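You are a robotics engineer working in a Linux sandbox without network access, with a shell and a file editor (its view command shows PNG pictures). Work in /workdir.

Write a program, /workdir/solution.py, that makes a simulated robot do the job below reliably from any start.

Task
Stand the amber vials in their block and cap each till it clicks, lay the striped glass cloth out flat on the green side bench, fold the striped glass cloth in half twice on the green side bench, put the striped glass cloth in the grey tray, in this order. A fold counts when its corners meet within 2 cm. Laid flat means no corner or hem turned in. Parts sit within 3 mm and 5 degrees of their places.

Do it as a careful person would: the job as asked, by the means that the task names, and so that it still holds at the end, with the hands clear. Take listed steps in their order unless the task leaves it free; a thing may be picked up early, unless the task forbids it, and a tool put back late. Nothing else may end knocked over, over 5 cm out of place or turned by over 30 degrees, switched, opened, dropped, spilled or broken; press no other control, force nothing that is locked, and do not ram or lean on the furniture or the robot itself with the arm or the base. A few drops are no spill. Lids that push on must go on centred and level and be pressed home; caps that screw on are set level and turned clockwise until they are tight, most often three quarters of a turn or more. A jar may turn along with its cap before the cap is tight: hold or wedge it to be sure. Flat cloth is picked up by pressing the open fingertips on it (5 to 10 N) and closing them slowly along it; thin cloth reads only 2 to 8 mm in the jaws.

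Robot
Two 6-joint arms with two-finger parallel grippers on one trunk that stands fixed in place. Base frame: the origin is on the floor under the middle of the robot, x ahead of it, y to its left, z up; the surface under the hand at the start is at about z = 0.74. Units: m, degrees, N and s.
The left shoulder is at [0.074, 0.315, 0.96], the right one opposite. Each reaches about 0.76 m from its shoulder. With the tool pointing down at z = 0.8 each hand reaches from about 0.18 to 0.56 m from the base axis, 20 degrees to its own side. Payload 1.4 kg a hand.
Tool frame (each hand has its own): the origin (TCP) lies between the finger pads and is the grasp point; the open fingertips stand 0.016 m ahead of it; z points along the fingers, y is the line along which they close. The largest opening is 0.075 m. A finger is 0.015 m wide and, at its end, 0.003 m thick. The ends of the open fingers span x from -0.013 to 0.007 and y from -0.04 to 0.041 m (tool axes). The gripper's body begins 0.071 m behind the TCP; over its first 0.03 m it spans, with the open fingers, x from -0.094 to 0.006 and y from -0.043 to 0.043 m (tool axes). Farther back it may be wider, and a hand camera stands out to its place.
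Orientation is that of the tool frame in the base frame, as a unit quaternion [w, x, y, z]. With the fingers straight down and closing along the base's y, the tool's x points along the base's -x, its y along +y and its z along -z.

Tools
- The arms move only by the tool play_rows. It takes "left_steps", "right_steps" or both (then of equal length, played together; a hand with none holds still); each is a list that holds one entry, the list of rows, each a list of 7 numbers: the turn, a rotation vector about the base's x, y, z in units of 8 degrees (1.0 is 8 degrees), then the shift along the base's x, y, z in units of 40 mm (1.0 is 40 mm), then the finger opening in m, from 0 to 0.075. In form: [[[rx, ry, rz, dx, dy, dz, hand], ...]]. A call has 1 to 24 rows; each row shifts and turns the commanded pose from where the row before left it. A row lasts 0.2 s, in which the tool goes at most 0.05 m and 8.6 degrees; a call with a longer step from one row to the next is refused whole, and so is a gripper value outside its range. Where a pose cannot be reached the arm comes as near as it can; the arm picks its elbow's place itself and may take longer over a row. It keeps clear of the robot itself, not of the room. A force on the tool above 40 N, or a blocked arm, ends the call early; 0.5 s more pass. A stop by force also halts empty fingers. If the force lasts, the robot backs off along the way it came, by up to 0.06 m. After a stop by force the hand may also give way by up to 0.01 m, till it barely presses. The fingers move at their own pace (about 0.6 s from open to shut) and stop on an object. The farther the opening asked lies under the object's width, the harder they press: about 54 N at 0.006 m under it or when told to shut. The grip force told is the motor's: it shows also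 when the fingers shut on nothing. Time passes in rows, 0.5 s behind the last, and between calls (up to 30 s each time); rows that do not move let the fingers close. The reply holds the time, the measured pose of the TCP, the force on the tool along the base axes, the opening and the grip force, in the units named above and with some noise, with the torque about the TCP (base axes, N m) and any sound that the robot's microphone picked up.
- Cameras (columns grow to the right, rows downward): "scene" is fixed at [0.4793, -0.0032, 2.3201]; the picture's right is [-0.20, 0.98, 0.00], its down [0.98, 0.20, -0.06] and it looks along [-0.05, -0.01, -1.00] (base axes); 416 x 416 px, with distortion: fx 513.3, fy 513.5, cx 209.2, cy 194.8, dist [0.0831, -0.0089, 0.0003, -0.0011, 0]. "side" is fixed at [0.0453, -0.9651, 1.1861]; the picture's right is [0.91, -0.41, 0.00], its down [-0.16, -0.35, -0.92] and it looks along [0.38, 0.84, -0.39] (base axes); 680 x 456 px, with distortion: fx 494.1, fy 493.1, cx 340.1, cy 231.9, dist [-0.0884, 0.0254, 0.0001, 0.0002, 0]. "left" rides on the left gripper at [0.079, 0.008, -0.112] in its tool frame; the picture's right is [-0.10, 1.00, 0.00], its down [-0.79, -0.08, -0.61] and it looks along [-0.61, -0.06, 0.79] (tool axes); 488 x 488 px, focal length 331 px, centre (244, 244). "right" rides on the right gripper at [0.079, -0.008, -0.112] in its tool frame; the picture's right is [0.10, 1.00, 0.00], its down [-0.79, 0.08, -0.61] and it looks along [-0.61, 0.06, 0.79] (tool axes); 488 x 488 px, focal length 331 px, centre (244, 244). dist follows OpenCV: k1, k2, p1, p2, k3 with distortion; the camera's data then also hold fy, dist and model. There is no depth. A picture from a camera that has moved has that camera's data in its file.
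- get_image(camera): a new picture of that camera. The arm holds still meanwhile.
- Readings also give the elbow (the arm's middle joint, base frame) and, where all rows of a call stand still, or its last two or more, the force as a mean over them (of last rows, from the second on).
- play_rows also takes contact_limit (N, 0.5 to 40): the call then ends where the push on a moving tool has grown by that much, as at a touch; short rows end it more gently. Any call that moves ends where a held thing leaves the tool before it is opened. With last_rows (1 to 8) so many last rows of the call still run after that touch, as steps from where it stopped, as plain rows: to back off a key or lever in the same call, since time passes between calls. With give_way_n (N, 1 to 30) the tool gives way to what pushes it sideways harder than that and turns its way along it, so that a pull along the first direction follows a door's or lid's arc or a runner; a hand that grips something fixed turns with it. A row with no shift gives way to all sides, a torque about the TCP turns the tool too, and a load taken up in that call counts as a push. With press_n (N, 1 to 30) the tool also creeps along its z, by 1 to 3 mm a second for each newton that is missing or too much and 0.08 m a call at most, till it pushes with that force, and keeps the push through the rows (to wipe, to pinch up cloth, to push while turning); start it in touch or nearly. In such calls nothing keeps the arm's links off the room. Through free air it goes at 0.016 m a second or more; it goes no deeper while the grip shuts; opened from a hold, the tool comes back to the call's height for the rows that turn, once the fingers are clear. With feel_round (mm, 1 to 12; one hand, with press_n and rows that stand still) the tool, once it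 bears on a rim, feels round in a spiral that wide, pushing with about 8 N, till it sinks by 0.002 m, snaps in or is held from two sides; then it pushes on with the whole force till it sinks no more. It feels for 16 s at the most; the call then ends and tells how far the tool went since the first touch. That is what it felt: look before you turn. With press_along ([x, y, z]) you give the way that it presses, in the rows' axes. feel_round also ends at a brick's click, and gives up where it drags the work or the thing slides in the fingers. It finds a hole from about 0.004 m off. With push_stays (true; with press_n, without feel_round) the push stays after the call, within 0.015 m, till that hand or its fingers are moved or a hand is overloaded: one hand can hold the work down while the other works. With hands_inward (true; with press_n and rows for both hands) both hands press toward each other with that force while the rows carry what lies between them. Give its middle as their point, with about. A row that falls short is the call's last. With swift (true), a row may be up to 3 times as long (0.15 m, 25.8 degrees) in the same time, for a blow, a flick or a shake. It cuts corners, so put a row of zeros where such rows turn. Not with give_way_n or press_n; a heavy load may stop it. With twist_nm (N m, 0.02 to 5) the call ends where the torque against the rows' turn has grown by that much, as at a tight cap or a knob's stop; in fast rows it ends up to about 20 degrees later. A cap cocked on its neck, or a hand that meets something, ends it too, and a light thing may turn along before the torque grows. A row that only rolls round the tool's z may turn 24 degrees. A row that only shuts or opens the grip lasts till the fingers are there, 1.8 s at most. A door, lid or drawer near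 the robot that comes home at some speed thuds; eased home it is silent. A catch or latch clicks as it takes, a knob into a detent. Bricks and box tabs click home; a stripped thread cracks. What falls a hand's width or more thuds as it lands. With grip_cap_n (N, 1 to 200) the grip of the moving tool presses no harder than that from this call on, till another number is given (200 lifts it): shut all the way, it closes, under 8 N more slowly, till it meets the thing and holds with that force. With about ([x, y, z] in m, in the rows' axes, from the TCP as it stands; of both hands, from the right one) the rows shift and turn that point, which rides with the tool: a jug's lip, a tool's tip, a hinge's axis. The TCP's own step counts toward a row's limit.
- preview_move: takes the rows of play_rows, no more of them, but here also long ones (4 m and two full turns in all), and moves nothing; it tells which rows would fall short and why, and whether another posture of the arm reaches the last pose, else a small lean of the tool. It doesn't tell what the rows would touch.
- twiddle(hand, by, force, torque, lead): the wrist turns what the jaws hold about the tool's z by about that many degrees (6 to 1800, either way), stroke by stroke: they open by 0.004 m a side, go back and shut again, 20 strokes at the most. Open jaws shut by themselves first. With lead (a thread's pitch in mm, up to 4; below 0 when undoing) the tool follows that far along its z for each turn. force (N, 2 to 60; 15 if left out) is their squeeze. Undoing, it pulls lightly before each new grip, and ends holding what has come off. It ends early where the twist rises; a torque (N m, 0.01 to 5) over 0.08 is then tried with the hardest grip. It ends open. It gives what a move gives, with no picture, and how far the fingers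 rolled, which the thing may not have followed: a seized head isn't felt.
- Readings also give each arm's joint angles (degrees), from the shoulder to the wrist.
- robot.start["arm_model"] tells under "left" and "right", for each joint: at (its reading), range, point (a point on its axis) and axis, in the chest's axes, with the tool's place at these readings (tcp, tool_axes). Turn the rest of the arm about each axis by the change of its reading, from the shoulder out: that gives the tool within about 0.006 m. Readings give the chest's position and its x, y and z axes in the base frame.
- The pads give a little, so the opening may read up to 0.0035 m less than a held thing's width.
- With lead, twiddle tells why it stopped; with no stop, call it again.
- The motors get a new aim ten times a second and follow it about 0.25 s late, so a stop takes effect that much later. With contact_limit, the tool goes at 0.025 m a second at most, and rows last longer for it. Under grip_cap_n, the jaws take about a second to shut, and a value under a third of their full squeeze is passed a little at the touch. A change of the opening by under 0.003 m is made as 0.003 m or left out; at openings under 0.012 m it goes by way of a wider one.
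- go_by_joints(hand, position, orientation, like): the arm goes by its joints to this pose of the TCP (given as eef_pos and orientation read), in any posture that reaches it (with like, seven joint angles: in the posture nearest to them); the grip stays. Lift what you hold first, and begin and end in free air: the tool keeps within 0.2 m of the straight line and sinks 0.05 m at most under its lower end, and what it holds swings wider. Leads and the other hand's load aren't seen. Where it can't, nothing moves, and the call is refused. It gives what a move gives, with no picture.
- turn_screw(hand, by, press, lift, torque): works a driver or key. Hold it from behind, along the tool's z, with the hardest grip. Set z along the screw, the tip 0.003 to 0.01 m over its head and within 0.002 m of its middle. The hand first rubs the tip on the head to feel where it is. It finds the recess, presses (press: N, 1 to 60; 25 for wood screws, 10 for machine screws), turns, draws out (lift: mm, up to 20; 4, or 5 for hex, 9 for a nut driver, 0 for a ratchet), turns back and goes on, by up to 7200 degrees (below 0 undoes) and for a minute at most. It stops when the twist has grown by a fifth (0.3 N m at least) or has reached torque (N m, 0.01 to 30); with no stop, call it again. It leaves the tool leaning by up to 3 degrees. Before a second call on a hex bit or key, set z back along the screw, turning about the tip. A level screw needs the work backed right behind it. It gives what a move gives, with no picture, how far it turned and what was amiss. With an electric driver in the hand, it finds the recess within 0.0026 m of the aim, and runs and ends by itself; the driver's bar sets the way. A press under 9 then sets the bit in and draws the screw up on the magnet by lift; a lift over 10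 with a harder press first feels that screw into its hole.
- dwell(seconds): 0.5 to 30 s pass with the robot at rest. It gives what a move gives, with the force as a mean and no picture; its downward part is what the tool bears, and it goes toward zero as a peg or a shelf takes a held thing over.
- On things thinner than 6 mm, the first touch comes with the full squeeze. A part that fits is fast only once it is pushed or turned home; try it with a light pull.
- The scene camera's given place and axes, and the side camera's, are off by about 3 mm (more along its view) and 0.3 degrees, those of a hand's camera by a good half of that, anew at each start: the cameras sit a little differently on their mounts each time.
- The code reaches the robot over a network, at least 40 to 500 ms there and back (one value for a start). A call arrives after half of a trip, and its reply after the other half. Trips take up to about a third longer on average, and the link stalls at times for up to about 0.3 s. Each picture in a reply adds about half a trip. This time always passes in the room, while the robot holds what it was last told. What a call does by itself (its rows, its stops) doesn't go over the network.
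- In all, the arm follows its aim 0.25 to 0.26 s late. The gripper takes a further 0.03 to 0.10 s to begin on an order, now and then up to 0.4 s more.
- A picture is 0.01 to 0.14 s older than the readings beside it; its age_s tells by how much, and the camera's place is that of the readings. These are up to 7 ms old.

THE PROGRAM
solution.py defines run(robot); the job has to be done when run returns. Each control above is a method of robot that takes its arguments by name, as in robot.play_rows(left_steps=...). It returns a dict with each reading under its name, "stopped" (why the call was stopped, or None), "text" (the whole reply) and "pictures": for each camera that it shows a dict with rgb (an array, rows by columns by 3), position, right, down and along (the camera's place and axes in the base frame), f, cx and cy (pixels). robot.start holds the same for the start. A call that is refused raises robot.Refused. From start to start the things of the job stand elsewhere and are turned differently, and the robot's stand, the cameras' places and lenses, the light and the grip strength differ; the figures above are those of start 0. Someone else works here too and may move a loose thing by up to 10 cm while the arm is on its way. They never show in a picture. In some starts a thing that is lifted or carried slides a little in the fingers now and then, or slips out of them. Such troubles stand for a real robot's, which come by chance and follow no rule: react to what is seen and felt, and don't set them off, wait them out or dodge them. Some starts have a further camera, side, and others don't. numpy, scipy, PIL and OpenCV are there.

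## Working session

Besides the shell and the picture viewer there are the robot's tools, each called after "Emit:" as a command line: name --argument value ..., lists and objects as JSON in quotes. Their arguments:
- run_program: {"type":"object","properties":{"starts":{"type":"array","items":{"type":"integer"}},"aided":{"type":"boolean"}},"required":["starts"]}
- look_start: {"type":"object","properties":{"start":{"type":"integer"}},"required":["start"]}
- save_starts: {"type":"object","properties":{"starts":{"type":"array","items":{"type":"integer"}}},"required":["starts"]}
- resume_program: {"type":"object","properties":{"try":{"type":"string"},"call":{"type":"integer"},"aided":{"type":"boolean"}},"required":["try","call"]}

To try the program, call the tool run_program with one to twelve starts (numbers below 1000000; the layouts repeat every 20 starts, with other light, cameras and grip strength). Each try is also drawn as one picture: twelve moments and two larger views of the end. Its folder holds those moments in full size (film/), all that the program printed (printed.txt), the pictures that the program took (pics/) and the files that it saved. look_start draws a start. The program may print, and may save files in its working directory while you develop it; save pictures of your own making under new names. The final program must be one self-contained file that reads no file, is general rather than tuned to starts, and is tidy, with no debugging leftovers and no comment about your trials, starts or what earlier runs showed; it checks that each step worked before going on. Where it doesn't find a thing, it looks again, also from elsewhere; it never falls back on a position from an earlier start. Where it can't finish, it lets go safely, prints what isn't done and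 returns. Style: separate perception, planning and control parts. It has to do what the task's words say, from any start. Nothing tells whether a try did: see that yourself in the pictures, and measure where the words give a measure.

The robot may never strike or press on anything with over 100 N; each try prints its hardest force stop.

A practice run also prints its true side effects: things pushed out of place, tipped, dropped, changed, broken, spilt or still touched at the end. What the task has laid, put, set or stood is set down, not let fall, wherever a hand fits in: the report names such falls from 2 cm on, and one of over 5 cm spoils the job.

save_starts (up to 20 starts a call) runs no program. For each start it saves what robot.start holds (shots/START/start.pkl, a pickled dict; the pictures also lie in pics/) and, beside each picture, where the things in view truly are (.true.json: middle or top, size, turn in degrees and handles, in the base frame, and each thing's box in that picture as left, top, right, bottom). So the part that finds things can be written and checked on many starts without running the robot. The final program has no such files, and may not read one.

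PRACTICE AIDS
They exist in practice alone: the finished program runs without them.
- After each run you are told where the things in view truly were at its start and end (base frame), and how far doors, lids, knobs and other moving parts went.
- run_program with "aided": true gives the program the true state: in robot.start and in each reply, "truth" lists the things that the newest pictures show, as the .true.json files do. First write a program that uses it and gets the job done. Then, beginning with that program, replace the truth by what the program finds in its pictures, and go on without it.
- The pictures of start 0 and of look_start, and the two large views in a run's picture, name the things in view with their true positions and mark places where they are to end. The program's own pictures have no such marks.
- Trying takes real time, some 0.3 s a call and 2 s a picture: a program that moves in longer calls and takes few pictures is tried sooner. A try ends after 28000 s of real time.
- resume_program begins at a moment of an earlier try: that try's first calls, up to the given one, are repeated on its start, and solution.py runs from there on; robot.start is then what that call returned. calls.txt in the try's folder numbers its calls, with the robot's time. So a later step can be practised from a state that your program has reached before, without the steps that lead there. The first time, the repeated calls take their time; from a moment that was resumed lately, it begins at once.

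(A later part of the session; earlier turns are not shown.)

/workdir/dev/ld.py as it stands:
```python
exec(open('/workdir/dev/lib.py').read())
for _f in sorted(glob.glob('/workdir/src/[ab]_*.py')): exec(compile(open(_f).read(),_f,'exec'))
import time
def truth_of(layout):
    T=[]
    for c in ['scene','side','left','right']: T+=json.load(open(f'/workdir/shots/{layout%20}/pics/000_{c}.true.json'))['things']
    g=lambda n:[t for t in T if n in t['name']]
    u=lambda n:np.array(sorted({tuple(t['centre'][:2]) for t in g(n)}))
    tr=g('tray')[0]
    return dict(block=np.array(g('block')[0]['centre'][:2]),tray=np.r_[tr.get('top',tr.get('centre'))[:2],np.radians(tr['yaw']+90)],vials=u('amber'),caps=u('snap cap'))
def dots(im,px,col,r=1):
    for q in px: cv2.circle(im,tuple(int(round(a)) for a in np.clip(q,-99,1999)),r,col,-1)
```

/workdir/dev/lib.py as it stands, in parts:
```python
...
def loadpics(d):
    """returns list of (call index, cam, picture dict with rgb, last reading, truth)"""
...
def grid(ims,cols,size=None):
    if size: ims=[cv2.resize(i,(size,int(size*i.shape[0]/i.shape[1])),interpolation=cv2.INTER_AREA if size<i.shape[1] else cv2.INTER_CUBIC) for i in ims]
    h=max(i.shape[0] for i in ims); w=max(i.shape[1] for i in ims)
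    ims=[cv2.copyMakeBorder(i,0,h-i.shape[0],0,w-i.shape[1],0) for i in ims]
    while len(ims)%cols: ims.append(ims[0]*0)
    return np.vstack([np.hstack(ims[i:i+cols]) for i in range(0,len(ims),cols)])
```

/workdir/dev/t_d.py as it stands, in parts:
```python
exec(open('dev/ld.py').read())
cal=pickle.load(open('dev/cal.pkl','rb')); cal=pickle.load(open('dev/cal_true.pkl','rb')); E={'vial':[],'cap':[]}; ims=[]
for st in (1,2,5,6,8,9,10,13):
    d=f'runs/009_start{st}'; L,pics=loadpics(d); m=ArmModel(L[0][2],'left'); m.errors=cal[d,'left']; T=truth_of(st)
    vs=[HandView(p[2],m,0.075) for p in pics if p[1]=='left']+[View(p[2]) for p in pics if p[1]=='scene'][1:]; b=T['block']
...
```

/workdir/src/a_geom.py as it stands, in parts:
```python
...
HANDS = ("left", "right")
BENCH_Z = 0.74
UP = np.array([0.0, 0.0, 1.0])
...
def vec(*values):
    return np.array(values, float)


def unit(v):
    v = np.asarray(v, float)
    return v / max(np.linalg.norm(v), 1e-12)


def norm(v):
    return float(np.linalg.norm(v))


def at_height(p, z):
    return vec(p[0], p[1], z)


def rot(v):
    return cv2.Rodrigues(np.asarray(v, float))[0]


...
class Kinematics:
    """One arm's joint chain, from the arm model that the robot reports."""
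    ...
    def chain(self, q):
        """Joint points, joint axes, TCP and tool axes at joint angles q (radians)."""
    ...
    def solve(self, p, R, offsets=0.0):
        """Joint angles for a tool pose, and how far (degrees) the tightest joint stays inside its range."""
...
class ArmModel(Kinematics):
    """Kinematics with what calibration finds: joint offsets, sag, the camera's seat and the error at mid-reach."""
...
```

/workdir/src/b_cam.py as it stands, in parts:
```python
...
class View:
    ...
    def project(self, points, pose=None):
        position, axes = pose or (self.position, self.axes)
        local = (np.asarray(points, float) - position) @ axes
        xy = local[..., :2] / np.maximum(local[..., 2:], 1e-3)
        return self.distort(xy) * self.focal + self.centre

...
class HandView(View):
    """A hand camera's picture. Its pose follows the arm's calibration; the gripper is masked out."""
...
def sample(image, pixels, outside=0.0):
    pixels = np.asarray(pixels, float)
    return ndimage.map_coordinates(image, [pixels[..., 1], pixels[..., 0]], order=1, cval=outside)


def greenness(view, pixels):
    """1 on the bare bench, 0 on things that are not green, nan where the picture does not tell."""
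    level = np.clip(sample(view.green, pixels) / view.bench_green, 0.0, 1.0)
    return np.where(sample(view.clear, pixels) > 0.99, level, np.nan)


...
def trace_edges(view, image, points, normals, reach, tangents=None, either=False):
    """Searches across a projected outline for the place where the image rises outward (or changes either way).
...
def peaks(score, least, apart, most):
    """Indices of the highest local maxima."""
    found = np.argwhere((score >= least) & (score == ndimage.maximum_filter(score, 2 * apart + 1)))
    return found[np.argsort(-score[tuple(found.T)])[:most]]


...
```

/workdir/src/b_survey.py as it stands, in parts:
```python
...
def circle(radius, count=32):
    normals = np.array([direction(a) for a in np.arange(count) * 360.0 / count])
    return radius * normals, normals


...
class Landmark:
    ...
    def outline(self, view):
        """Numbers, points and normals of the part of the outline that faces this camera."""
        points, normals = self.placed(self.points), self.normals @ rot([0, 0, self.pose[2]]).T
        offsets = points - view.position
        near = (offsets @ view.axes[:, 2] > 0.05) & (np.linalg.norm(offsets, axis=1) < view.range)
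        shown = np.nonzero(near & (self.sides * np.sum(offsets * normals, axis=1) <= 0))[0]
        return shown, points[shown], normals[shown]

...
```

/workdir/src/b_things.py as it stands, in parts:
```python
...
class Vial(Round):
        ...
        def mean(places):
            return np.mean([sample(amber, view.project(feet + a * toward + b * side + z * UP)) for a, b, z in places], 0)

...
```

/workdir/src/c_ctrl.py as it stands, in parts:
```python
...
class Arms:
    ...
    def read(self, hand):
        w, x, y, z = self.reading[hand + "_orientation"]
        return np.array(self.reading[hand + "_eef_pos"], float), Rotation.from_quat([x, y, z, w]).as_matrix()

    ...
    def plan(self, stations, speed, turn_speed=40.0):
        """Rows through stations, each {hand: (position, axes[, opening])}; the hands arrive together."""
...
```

View /workdir/dev/v.png

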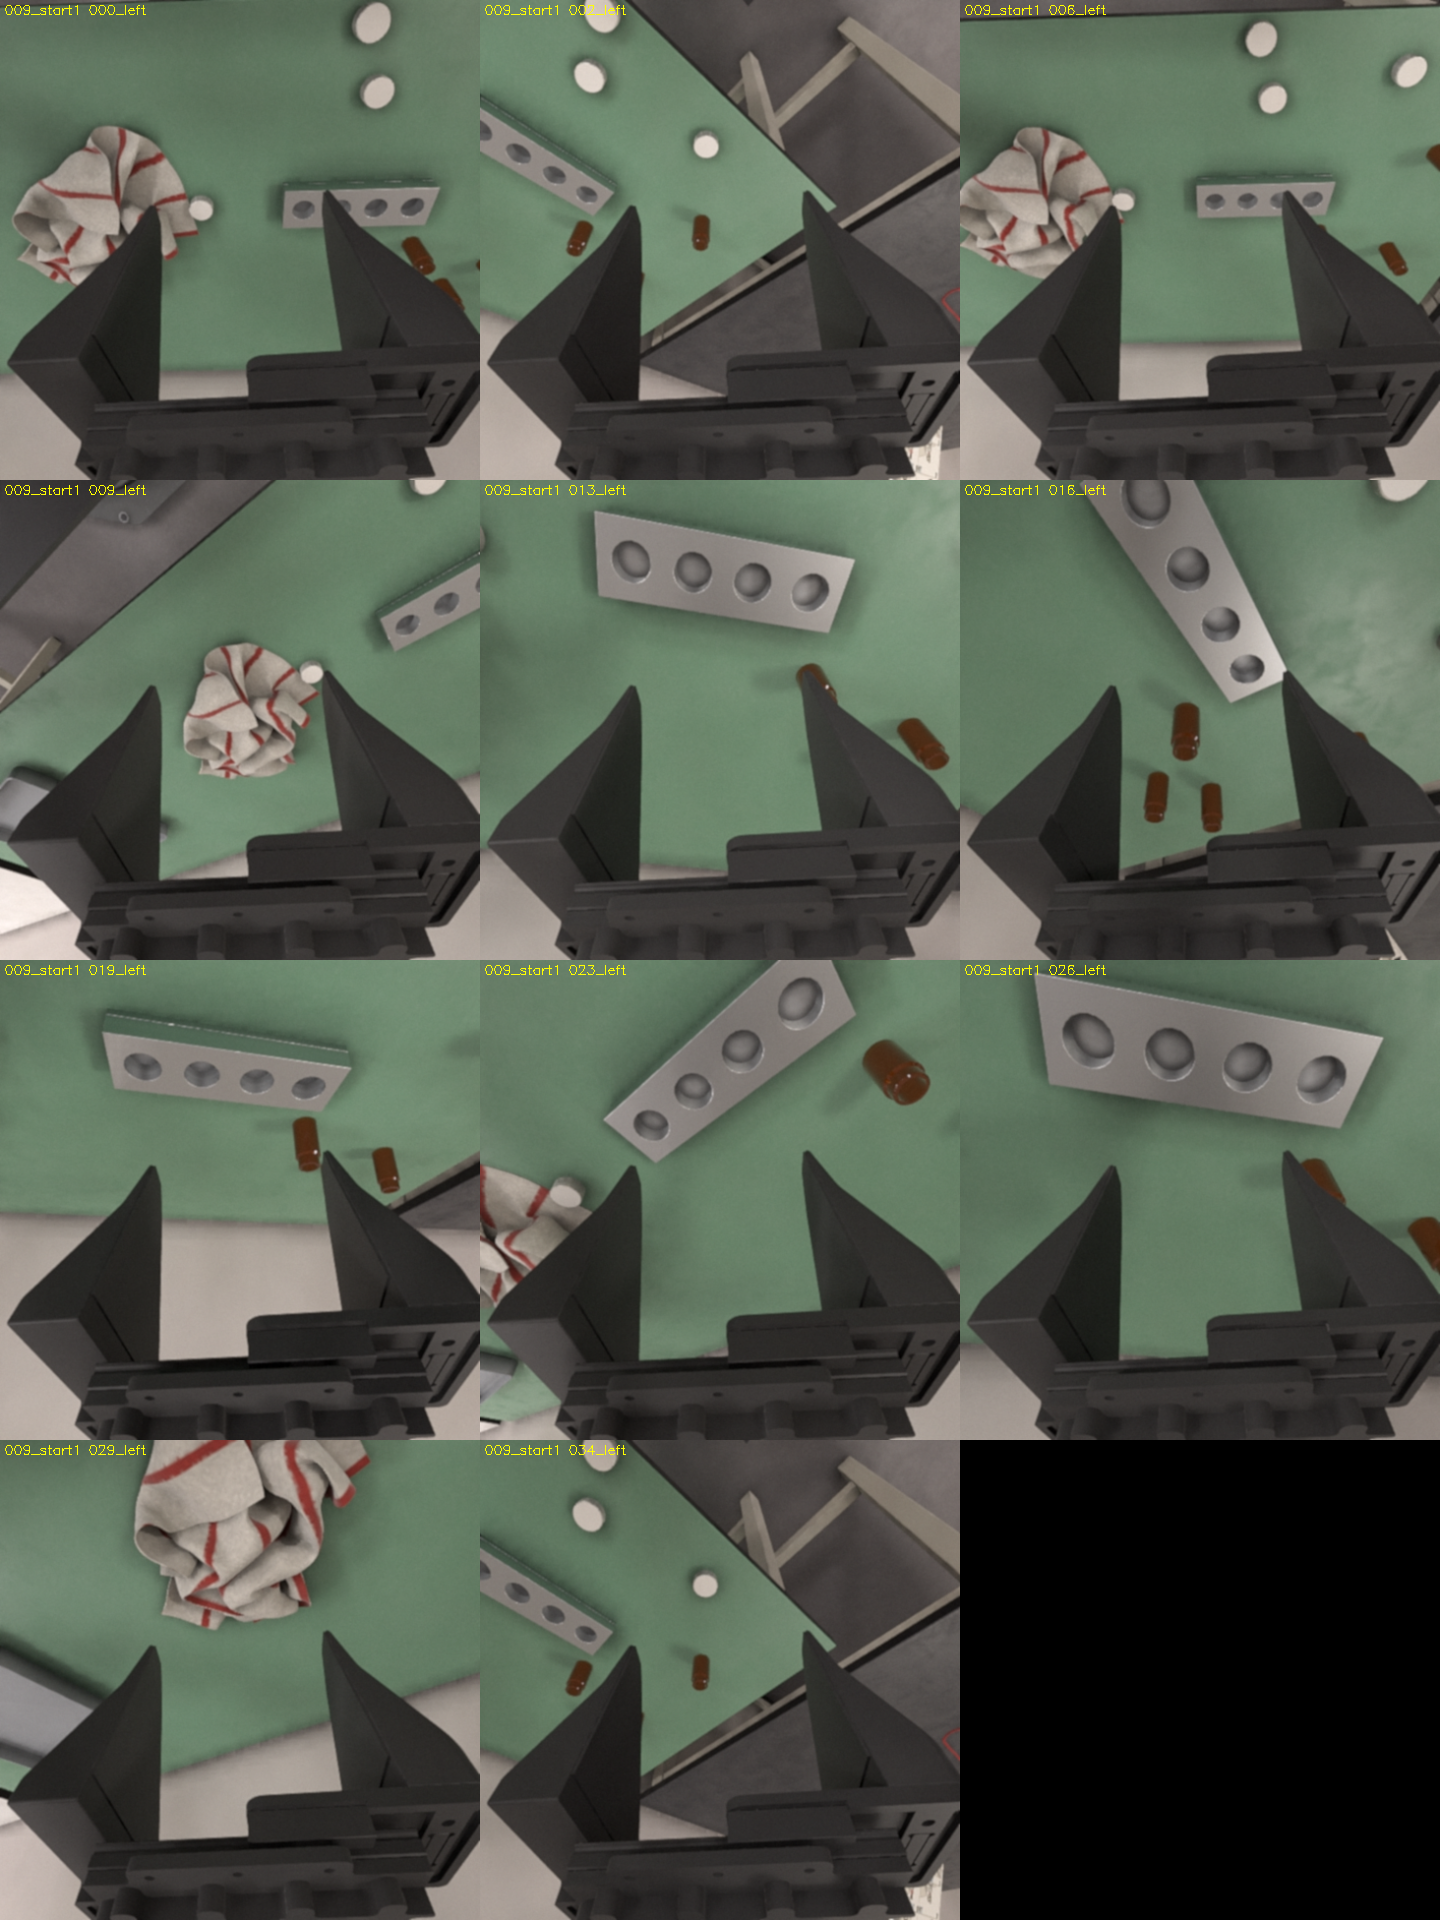

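```bash
cd /workdir; cat > dev/t_v2.py <<'E'
exec(open('dev/ld.py').read())
cal=pickle.load(open('dev/cal.pkl','rb')); ims=[]
print(list(cal)[:3])
cal=pickle.load(open('dev/cal_true.pkl','rb'))
for st in (1,2,6,8,9,10,13):
    d=f'runs/009_start{st}'; L,pics=loadpics(d); m=ArmModel(L[0][2],'left'); m.errors=cal[d,'left']; T=truth_of(st)
    vs=[HandView(p[2],m,0.075) for p in pics if p[1]=='left']; c=[]
    for v in vs:
        for t in T['vials']:
            f=at_height(t,BENCH_Z); px=v.project(f+VIAL.outline(v.position-f,UP)[0])
            if sample(v.clear,px).min()>0.99: c.append((norm(f-v.position),v,px))
    c.sort(key=lambda a:a[0])
    for dd,v,px in c[:1]+c[len(c)//2:len(c)//2+1]:
        u0,v0=(px.mean(0)-50).astype(int); k=3
        M=np.float32([[k,0,-k*u0],[0,k,-k*v0]])
        im=cv2.warpAffine(v.rgb[:,:,::-1].copy(),M,(100*k,100*k)); dots(im,(px-(u0,v0))*k,(0,255,255))
        e=cv2.warpAffine(np.clip((v.red+0.3)*250,0,255).astype(np.uint8),M,(100*k,100*k))
        cv2.putText(im,'%d %.2f'%(st,dd),(5,15),0,0.5,(255,255,255)); ims+= [im,cv2.cvtColor(e,cv2.COLOR_GRAY2BGR)]
cv2.imwrite('dev/v.png',grid(ims[:24],6,240))
E
python3 dev/t_v2.py
```

```text
[('runs/009_start5', 'left'), ('runs/009_start5', 'right'), ('runs/009_start8', 'left')]
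```

View /workdir/dev/v.png

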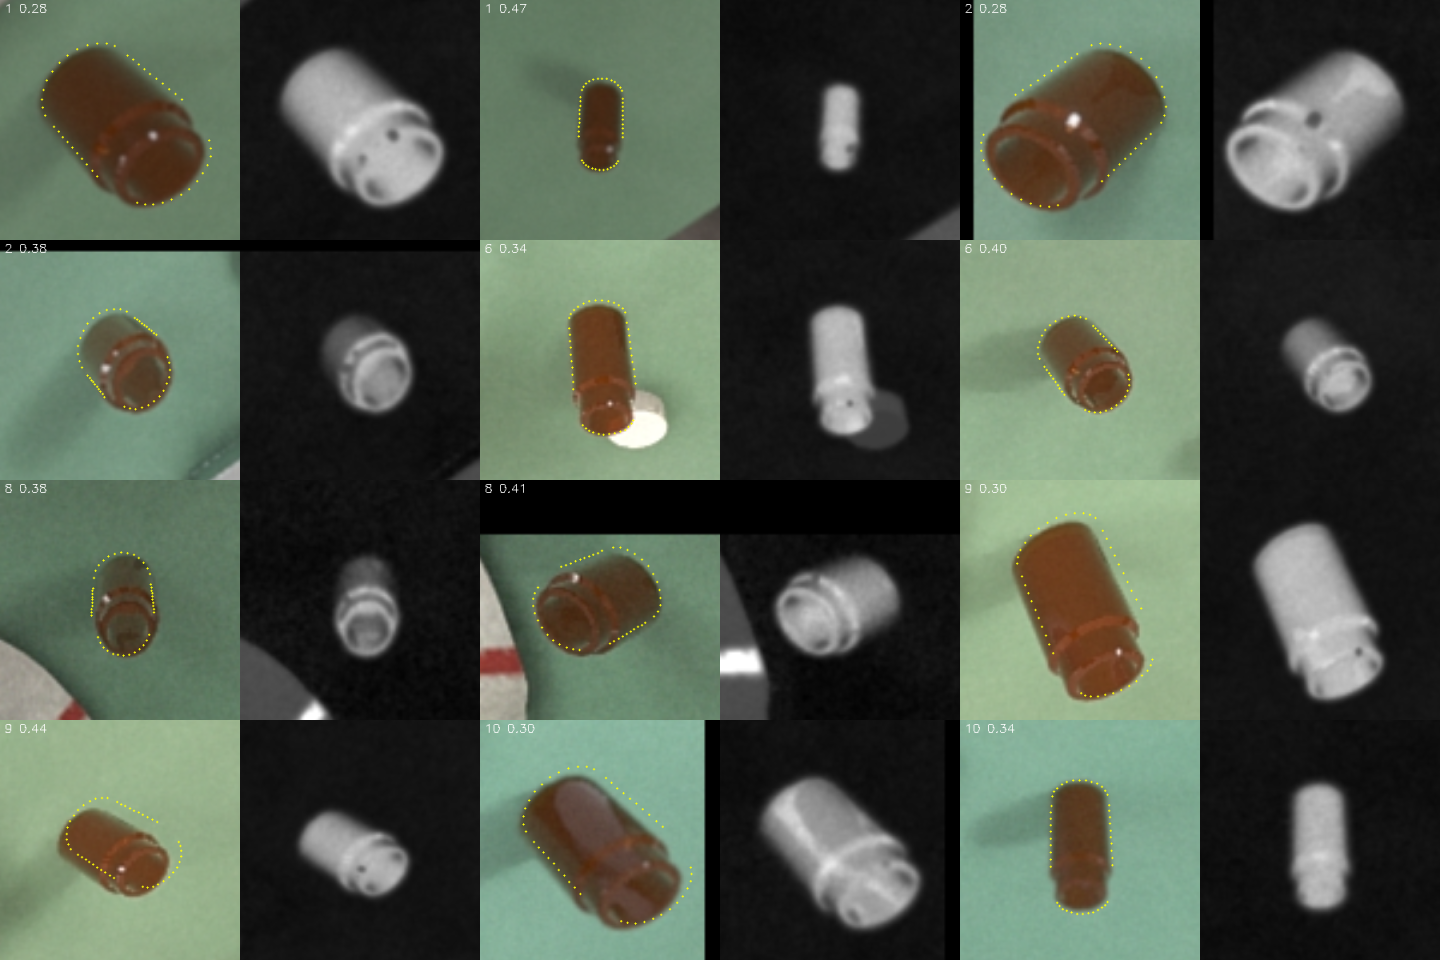

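```bash
cd /workdir; cat > src/b_things.py <<'E'


# =====================================================================================================
# Perception: vials and caps
# =====================================================================================================

class Round:
    """A kind of round part. Its pose is the middle of its foot and the direction of its axis."""

    def fit(self, view, foot, axis=UP, frame=np.eye(3), spread=(0.02, 0.02, 0.0003, 0.001), reaches=(7, 4, 2), above=-1.0):
        """Fits shifts along the frame's axes and a lean about its y to the outline above a height.

        Gives foot, axis and the share of that outline which lies on an edge."""
        image, spread, x = self.edge_image(view), vec(*spread, 0.5), np.zeros(5)

        def moved(points, x):
            return foot + frame @ x[:3] + points @ rot(x[3] * frame[:, 1]).T

        def misfit(x):
            return np.sum((view.project(moved(points, x)) - pixels) * across, axis=1)[found] + x[4]

        for reach in reaches:
            turn = rot(x[3] * frame[:, 1])
            outline = self.outline((view.position - moved(0.5 * self.height * axis, x)) @ turn, axis)
            points, normals, tangents = outline[:, outline[0] @ axis > above]
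            pixels, across, found = trace_edges(view, image, moved(points, x), normals @ turn.T, reach, tangents @ turn.T)
            for _ in range(4):
                errors = misfit(x)
                slopes = np.array([misfit(x + 1e-6 * step) - errors for step in np.eye(5)]) / 1e-6
                weighted = slopes / (1 + (errors / (0.25 * reach)) ** 2)
                x = x - np.linalg.solve(weighted @ slopes.T + np.diag(spread ** -2), weighted @ errors + x / spread ** 2)
        return moved(np.zeros(3), x), rot(x[3] * frame[:, 1]) @ axis, np.sum(np.abs(misfit(x)) < 1.0) / len(points)

    def find(self, view, plan):
        """Feet of all such parts that stand on the bench within the plan."""
        feet, found = np.dstack([plan.xy, np.full(plan.xy.shape[:2], BENCH_Z)]), []
        toward = (view.position - feet) * (1, 1, 0)
        toward /= np.linalg.norm(toward, axis=-1, keepdims=True)
        score = self.likeness(view, feet, toward, np.cross(UP, toward))
        score[np.linalg.norm(feet - view.position, axis=-1) > view.range] = 0
        for index in peaks(score, 0.4, int(0.012 / plan.cell), 10):
            foot, _, share = self.fit(view, feet[tuple(index)], reaches=(5, 3, 2))
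            around = greenness(view, view.project(foot + circle(self.radius + 0.012, 16)[0]))
            if share > 0.55 and np.sum(around > 0.5) >= 4 and all(norm(foot - other) > 0.02 for other in found):
                found.append(foot)
        return found

    @staticmethod
    def spokes(eye, axis):
        first = unit(np.cross(axis, eye))
        return circle(1.0)[1] @ np.array([first, np.cross(axis, first), axis])


class Vial(Round):
    name, radius, height = "vial", 0.0123, 0.052
    rings = np.array([(0.0121, 0.0), (0.0123, 0.040), (0.0103, 0.052)])

    def edge_image(self, view):
        return 0.15 * np.minimum(view.light, view.bench_light) - np.minimum(view.red, 0.3)

    def outline(self, eye, axis):
        """Points, normals and tangents of the silhouette seen from the eye."""
        spokes = self.spokes(eye, axis)
        tangents = np.cross(axis, spokes)
        normals = np.cross(tangents, eye) * np.sign(eye @ axis)
        ring = self.rings[np.argmax(np.column_stack([np.sum(normals * spokes, 1), normals @ axis]) @ self.rings.T, axis=1)]
        sides = [(way * self.radius * spokes[0] + z * axis, way * spokes[0], axis)
                 for way in (-1, 1) for z in np.linspace(0.004, 0.037, 8)]
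        return np.concatenate([[ring[:, :1] * spokes + ring[:, 1:] * axis, spokes, tangents], np.swapaxes(sides, 0, 1)], axis=1)

    def likeness(self, view, feet, toward, side):
        amber = np.clip(np.minimum(view.red + 0.05, view.amber - 0.15) / 0.12, 0, 1) * view.clear
        amber *= view.light < view.bench_light - 0.15

        def mean(places):
            return np.mean([sample(amber, view.project(feet + a * toward + b * side + z * UP)) for a, b, z in places], 0)

        inside = mean([(0.006, 0, 0.004), (-0.007, 0, 0.051)] + [(0, b, z) for b in (-0.007, 0.007) for z in (0.015, 0.03, 0.045)])
        return inside - 0.7 * mean([(0.02, 0, 0), (-0.017, 0, 0.052), (0, 0.018, 0.035), (0, -0.018, 0.035)])


class Cap(Round):
    name, radius, height = "cap", 0.014, 0.013

    def edge_image(self, view):
        return -view.light

    def outline(self, eye, axis):
        """Points, normals and tangents of the rim of the top."""
        spokes = self.spokes(eye, axis)
        return np.array([self.radius * spokes + self.height * axis, spokes, np.cross(axis, spokes)])

    def likeness(self, view, feet, toward, side):
        def ring(image, radius):
            return np.array([sample(image, view.project(feet + self.height * UP + p)) for p in circle(radius, 8)[0]])

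        white = (view.light > view.bench_light + 0.1) & (np.abs(view.green) < 0.08) & (view.red < 0.15) & (view.clear > 0)
        step = np.clip((ring(view.light, 0.010) - ring(view.light, 0.019)) / 0.25, -1, 1)
        return (ring(white.astype(np.float32), 0.010) * step).mean(axis=0)


VIAL, CAP = Vial(), Cap()
E
python3 dev/t_d.py
```

```text
1 vial [102 103 101 101] 0 cap [104 103 103   1] 0 0.13s
  false 2 cap 11 [0.403 0.338 0.74 ] 0.08878322910906018
2 vial [106 102 100 103] 0 cap [104 106 105 107] 1 0.11s
  false 5 cap 11 [0.323 0.284 0.74 ] 0.0741620646036292
  false 5 cap 11 [0.322 0.326 0.74 ] 0.09170746884704202
5 vial [104 103 108 102] 0 cap [104 104 110 102] 2 0.11s
  false 6 cap 11 [ 0.565 -0.069  0.74 ] 0.19827764993626631
  false 6 cap 11 [0.506 0.248 0.74 ] 0.12755867489801154
  false 6 cap 11 [0.506 0.291 0.74 ] 0.10401766324195813
6 vial [103 105 102 102] 0 cap [103 104 107 101] 3 0.11s
  false 8 cap 11 [0.33  0.175 0.74 ] 0.1561112153888381
  false 8 cap 11 [0.384 0.579 0.74 ] 0.07971069736429423
8 vial [105 101 103 100] 0 cap [105 105 103 107] 2 0.17s
  false 9 cap 11 [0.398 0.179 0.74 ] 0.09539775627460481
  false 9 cap 11 [0.398 0.222 0.74 ] 0.10302140041714064
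9 vial [102 106 106 100] 0 cap [104 105 106 101] 2 0.16s
  false 10 cap 11 [0.287 0.314 0.74 ] 0.13426661754374916
  false 10 cap 11 [0.409 0.262 0.74 ] 0.13388351135452117
  false 10 cap 11 [0.375 0.669 0.74 ] 0.08416982188679158
  false 10 cap 11 [0.401 0.669 0.74 ] 0.11052507900840404
  false 10 cap 11 [0.374 0.585 0.74 ] 0.05800022012623555
10 vial [100 102 100 100] 0 cap [103 104 103 105] 5 0.11s
  false 13 vial 11 [ 0.338 -0.114  0.74 ] 0.016649171228577925
13 vial [  0 102 105 103] 1 cap [105 101 103 100] 0 0.12s
vial 0 3 [-0.573 -0.083] [0.248 0.586]
vial 0.25 38 [ 0.508 -0.232] [1.361 1.452]
vial 0.4 41 [ 0.787 -0.688] [1.19  1.786]
vial 1 25 [ 3.459 -0.54 ] [3.97  4.116]
cap 0 7 [ 0.058 -0.469] [0.723 1.124]
cap 0.25 67 [-0.039 -0.07 ] [1.471 1.205]
cap 0.4 54 [-0.597 -0.16 ] [1.306 1.111]
cap 1 25 [ 1.699 -0.181] [4.026 4.292]
```

```bash
cd /workdir; cat dev/t_stiff.py; python3 dev/t_stiff.py runs/007_start0 2>&1 | tail -20; python3 - <<'E'
import pickle
L=pickle.load(open('runs/009_start1/log.pkl','rb'))
print(L[1][2]['text']); print({k:v for k,v in L[1][2].items() if k!='text' and k!='truth'}); print(L[2][2]['pictures'])
E
```

```text
exec(open('dev/lib.py').read()); exec(open('src/a_geom.py').read())
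def quatR(q): return Rotation.from_quat([q[1],q[2],q[3],q[0]]).as_matrix()
L=pickle.load(open('runs/003_start0/log.pkl','rb')); s=L[0][2]
k=Kinematics(s['arm_model']['left'],np.array(s['chest position']))
p,R=np.array(s['left_eef_pos']),quatR(s['left_orientation'])
E=[];Tq=[]
for n,a,r in L[1:]:
    if n!='play_rows': continue
    for row in a['left_steps'][0]:
        p=p+np.array(row[3:6])*0.04; R=rot(np.radians(np.array(row[:3])*8))@R
    qc=k.solve(p,R)[0]; qm=k.solve(np.array(r['left_eef_pos']),quatR(r['left_orientation']))[0]
    P,Ax,t,_=k.chain(qm); F=np.array(r['left_force']);M=np.array(r['left_ft_torque'])
    if r['t']>29: E.append(qm-qc); Tq.append([Ax[j]@(np.cross(t-P[j],F)+M) for j in range(6)])
E=np.array(E);Tq=np.array(Tq)
for j in range(6): c=np.polyfit(E[:,j],Tq[:,j],1); print(j,c,np.corrcoef(E[:,j],Tq[:,j])[0,1],np.degrees(E[:,j].mean()),np.degrees(E[:,j].std()))
L=pickle.load(open('runs/006_start14/log.pkl','rb'))
for i in (6,8,9): print(L[i][0],{a:b for a,b in L[i][1].items() if 'steps' not in a},[l for l in L[i][2]['text'].split('\n') if not l.startswith(('left','chest'))])
0 [6.861 0.032] 0.2080305241184 -0.08740412845240031 0.2830984575667881
1 [-6.765  0.014] -0.5362013019433859 -0.14895660371512684 0.883800704716403
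2 [25.296 -0.055] 0.7334010918652879 0.13776846828474043 0.8037709382673508
3 [-18.579   0.009] -0.6101404195859976 0.038087653118865604 0.6162772098868612
4 [ 2.224 -0.01 ] 0.20970942090913608 0.13125429081717116 0.4917023626709026
5 [2.664 0.023] 0.34355376006042415 -0.11651522501781958 0.37056823633794905
play_rows {'contact_limit': 4} ['t: 10.3', 'right_eef_pos: [0.5224, -0.0714, 0.763]', 'right_orientation: [0.094, -0.222, 0.97, 0.019]', 'right_force: [0.5, 1.2, 1.9]', 'right_ft_torque: [0.01, 0.01, -0.03]', 'right_opening: 0.0449', 'right_gripper_force: 0.1', 'right_joint angles: [26.4, 68.5, 0.0, 46.6, 53.9, 90.4, 0.6]', 'right_elbow: [0.2981, -0.1821, 1.0571]', "right joints allow a turn about the tool's z of: [120.0, -120.0]", "stopped in row 2 (right hand): the force on the tool changed by as much as was asked; the commanded pose now lies on the row's line, as far along as the tool got"]
play_rows {'press_n': 6, 'press_along': [0, 0, -1]} ['t: 14.2', 'right_eef_pos: [0.5275, -0.0691, 0.7592]', 'right_orientation: [0.106, -0.221, 0.969, 0.022]', 'right_force: [-2.3, 0.0, 6.0]', 'right_mean force: [-1.2, -0.62, 3.46]', 'right_ft_torque: [-0.08, 0.03, 0.02]', 'right_opening: 0.0013', 'right_gripper_force: 46.2', 'right_joint angles: [26.3, 68.6, 0.0, 47.2, 51.8, 90.4, 0.6]', 'right_elbow: [0.2981, -0.182, 1.0561]', "right joints allow a turn about the tool's z of: [120.0, -120.0]"]
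play_rows {} ['t: 15.4', 'right_eef_pos: [0.5103, -0.0762, 0.8145]', 'right_orientation: [0.083, -0.227, 0.97, 0.018]', 'right_force: [0.2, -0.6, -0.6]', 'right_ft_torque: [-0.01, -0.06, -0.01]', 'right_opening: 0.0013', 'right_gripper_force: 45.6', 'right_joint angles: [26.5, 62.7, 0.0, 46.2, 61.4, 90.3, 0.2]', 'right_elbow: [0.288, -0.1859, 1.0809]', "right joints allow a turn about the tool's z of: [120.0, -120.0]"]
t: 2.4
left_eef_pos: [0.2161, 0.4546, 0.9978]
left_orientation: [0.043, -0.382, 0.923, 0.02]
left_force: [0.1, -1.1, -0.6]
left_ft_torque: [-0.01, 0.01, 0.03]
left_opening: 0.075
left_gripper_force: 0.1
left_joint angles: [-44.5, -6.7, 0.0, 106.2, 75.1, 90.4, 0.5]
left_elbow: [0.052, 0.2919, 1.2219]
right_eef_pos: [0.2123, -0.4523, 0.9987]
right_orientation: [0.035, 0.386, 0.922, -0.02]
right_force: [-1.0, 1.0, -0.8]
right_ft_torque: [-0.01, 0.0, -0.04]
right_opening: 0.075
right_gripper_force: 0.1
right_joint angles: [-44.6, -6.9, 0.0, 106.2, 76.1, 90.6, 0.8]
right_elbow: [0.0521, -0.292, 1.2221]
left joints allow a turn about the tool's z of: [120.0, -120.0]
right joints allow a turn about the tool's z of: [120.0, -120.0]
chest position: [-0.0, -0.0001, 0.96]
chest axes: [[1.0, 0.0, 0.0], [0.0, 1.0, 0.0], [0.0, 0.0, 1.0]]
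{'stopped': None, 't': 2.4, 'left_eef_pos': [0.2161, 0.4546, 0.9978], 'left_orientation': [0.043, -0.382, 0.923, 0.02], 'left_force': [0.1, -1.1, -0.6], 'left_ft_torque': [-0.01, 0.01, 0.03], 'left_opening': 0.075, 'left_gripper_force': 0.1, 'left_joint angles': [-44.5, -6.7, 0.0, 106.2, 75.1, 90.4, 0.5], 'left_elbow': [0.052, 0.2919, 1.2219], 'right_eef_pos': [0.2123, -0.4523, 0.9987], 'right_orientation': [0.035, 0.386, 0.922, -0.02], 'right_force': [-1.0, 1.0, -0.8], 'right_ft_torque': [-0.01, 0.0, -0.04], 'right_opening': 0.075, 'right_gripper_force': 0.1, 'right_joint angles': [-44.6, -6.9, 0.0, 106.2, 76.1, 90.6, 0.8], 'right_elbow': [0.0521, -0.292, 1.2221], "left joints allow a turn about the tool's z of": [120.0, -120.0], "right joints allow a turn about the tool's z of": [120.0, -120.0], 'chest position': [-0.0, -0.0001, 0.96], 'chest axes': [[1.0, 0.0, 0.0], [0.0, 1.0, 0.0], [0.0, 0.0, 1.0]], 'pictures': {}, 'real': 1.5450661182403564}
{'left': {'position': array([0.147 , 0.3958, 1.1017]), 'right': array([-0.6356,  0.7719,  0.0156]), 'down': array([0.5703, 0.4558, 0.6833]), 'along': array([ 0.5203,  0.4432, -0.73  ]), 'f': 331.4, 'cx': 244.0, 'cy': 244.0, 'age_s': 0.043}}
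```

```bash
cd /workdir; cat > dev/t_stiff.py <<'E'
exec(open('dev/lib.py').read()); exec(open('src/a_geom.py').read())
def quatR(q): return Rotation.from_quat([q[1],q[2],q[3],q[0]]).as_matrix()
E=[];Tq=[]
for d in sys.argv[1:]:
  L=pickle.load(open(d+'/log.pkl','rb')); s=L[0][2]
  for h in HANDS:
    k=Kinematics(s['arm_model'][h],np.array(s['chest position']))
    p,R=np.array(s[h+'_eef_pos']),quatR(s[h+'_orientation']); prev=None
    for n,a,r in L[1:]:
        if h+'_eef_pos' not in r: continue
        rd=np.array(r[h+'_eef_pos']),quatR(r[h+'_orientation'])
        if n!='play_rows' or r['stopped'] or 'press_n' in a or any(x.startswith(h+' hand') for x in r): p,R=rd; prev=None; continue
        if h+'_steps' not in a: continue
        for row in a[h+'_steps'][0]:
            p=p+np.array(row[3:6])*0.04; R=rot(np.radians(np.array(row[:3])*8))@R
        qc=k.solve(p,R)[0]; qm=k.solve(*rd)[0]
        P,Ax,t,_=k.chain(qm); F=np.array(r.get(h+'_mean force',r[h+'_force']));M=np.array(r[h+'_ft_torque'])
        cur=(qm-qc,np.array([Ax[j]@(np.cross(t-P[j],F)+M) for j in range(6)]))
        if prev is not None: E.append(cur[0]-prev[0]); Tq.append(cur[1]-prev[1])
        prev=cur
E=np.array(E);Tq=np.array(Tq); print(len(E))
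for j in range(6):
    big=np.abs(E[:,j])>np.percentile(np.abs(E[:,j]),85)
    print(j,np.median(Tq[big,j]/E[big,j]).round(1),np.corrcoef(E[:,j],Tq[:,j])[0,1].round(2),np.degrees(np.abs(E[:,j]).max()).round(1))
E
python3 dev/t_stiff.py runs/007_start0 runs/008_start0
```

```text
75
0 20.0 0.35 1.1
1 15.0 0.46 3.4
2 41.4 0.76 3.4
3 4.6 -0.19 3.5
4 7.8 0.51 1.8
5 3.9 0.25 0.9
```

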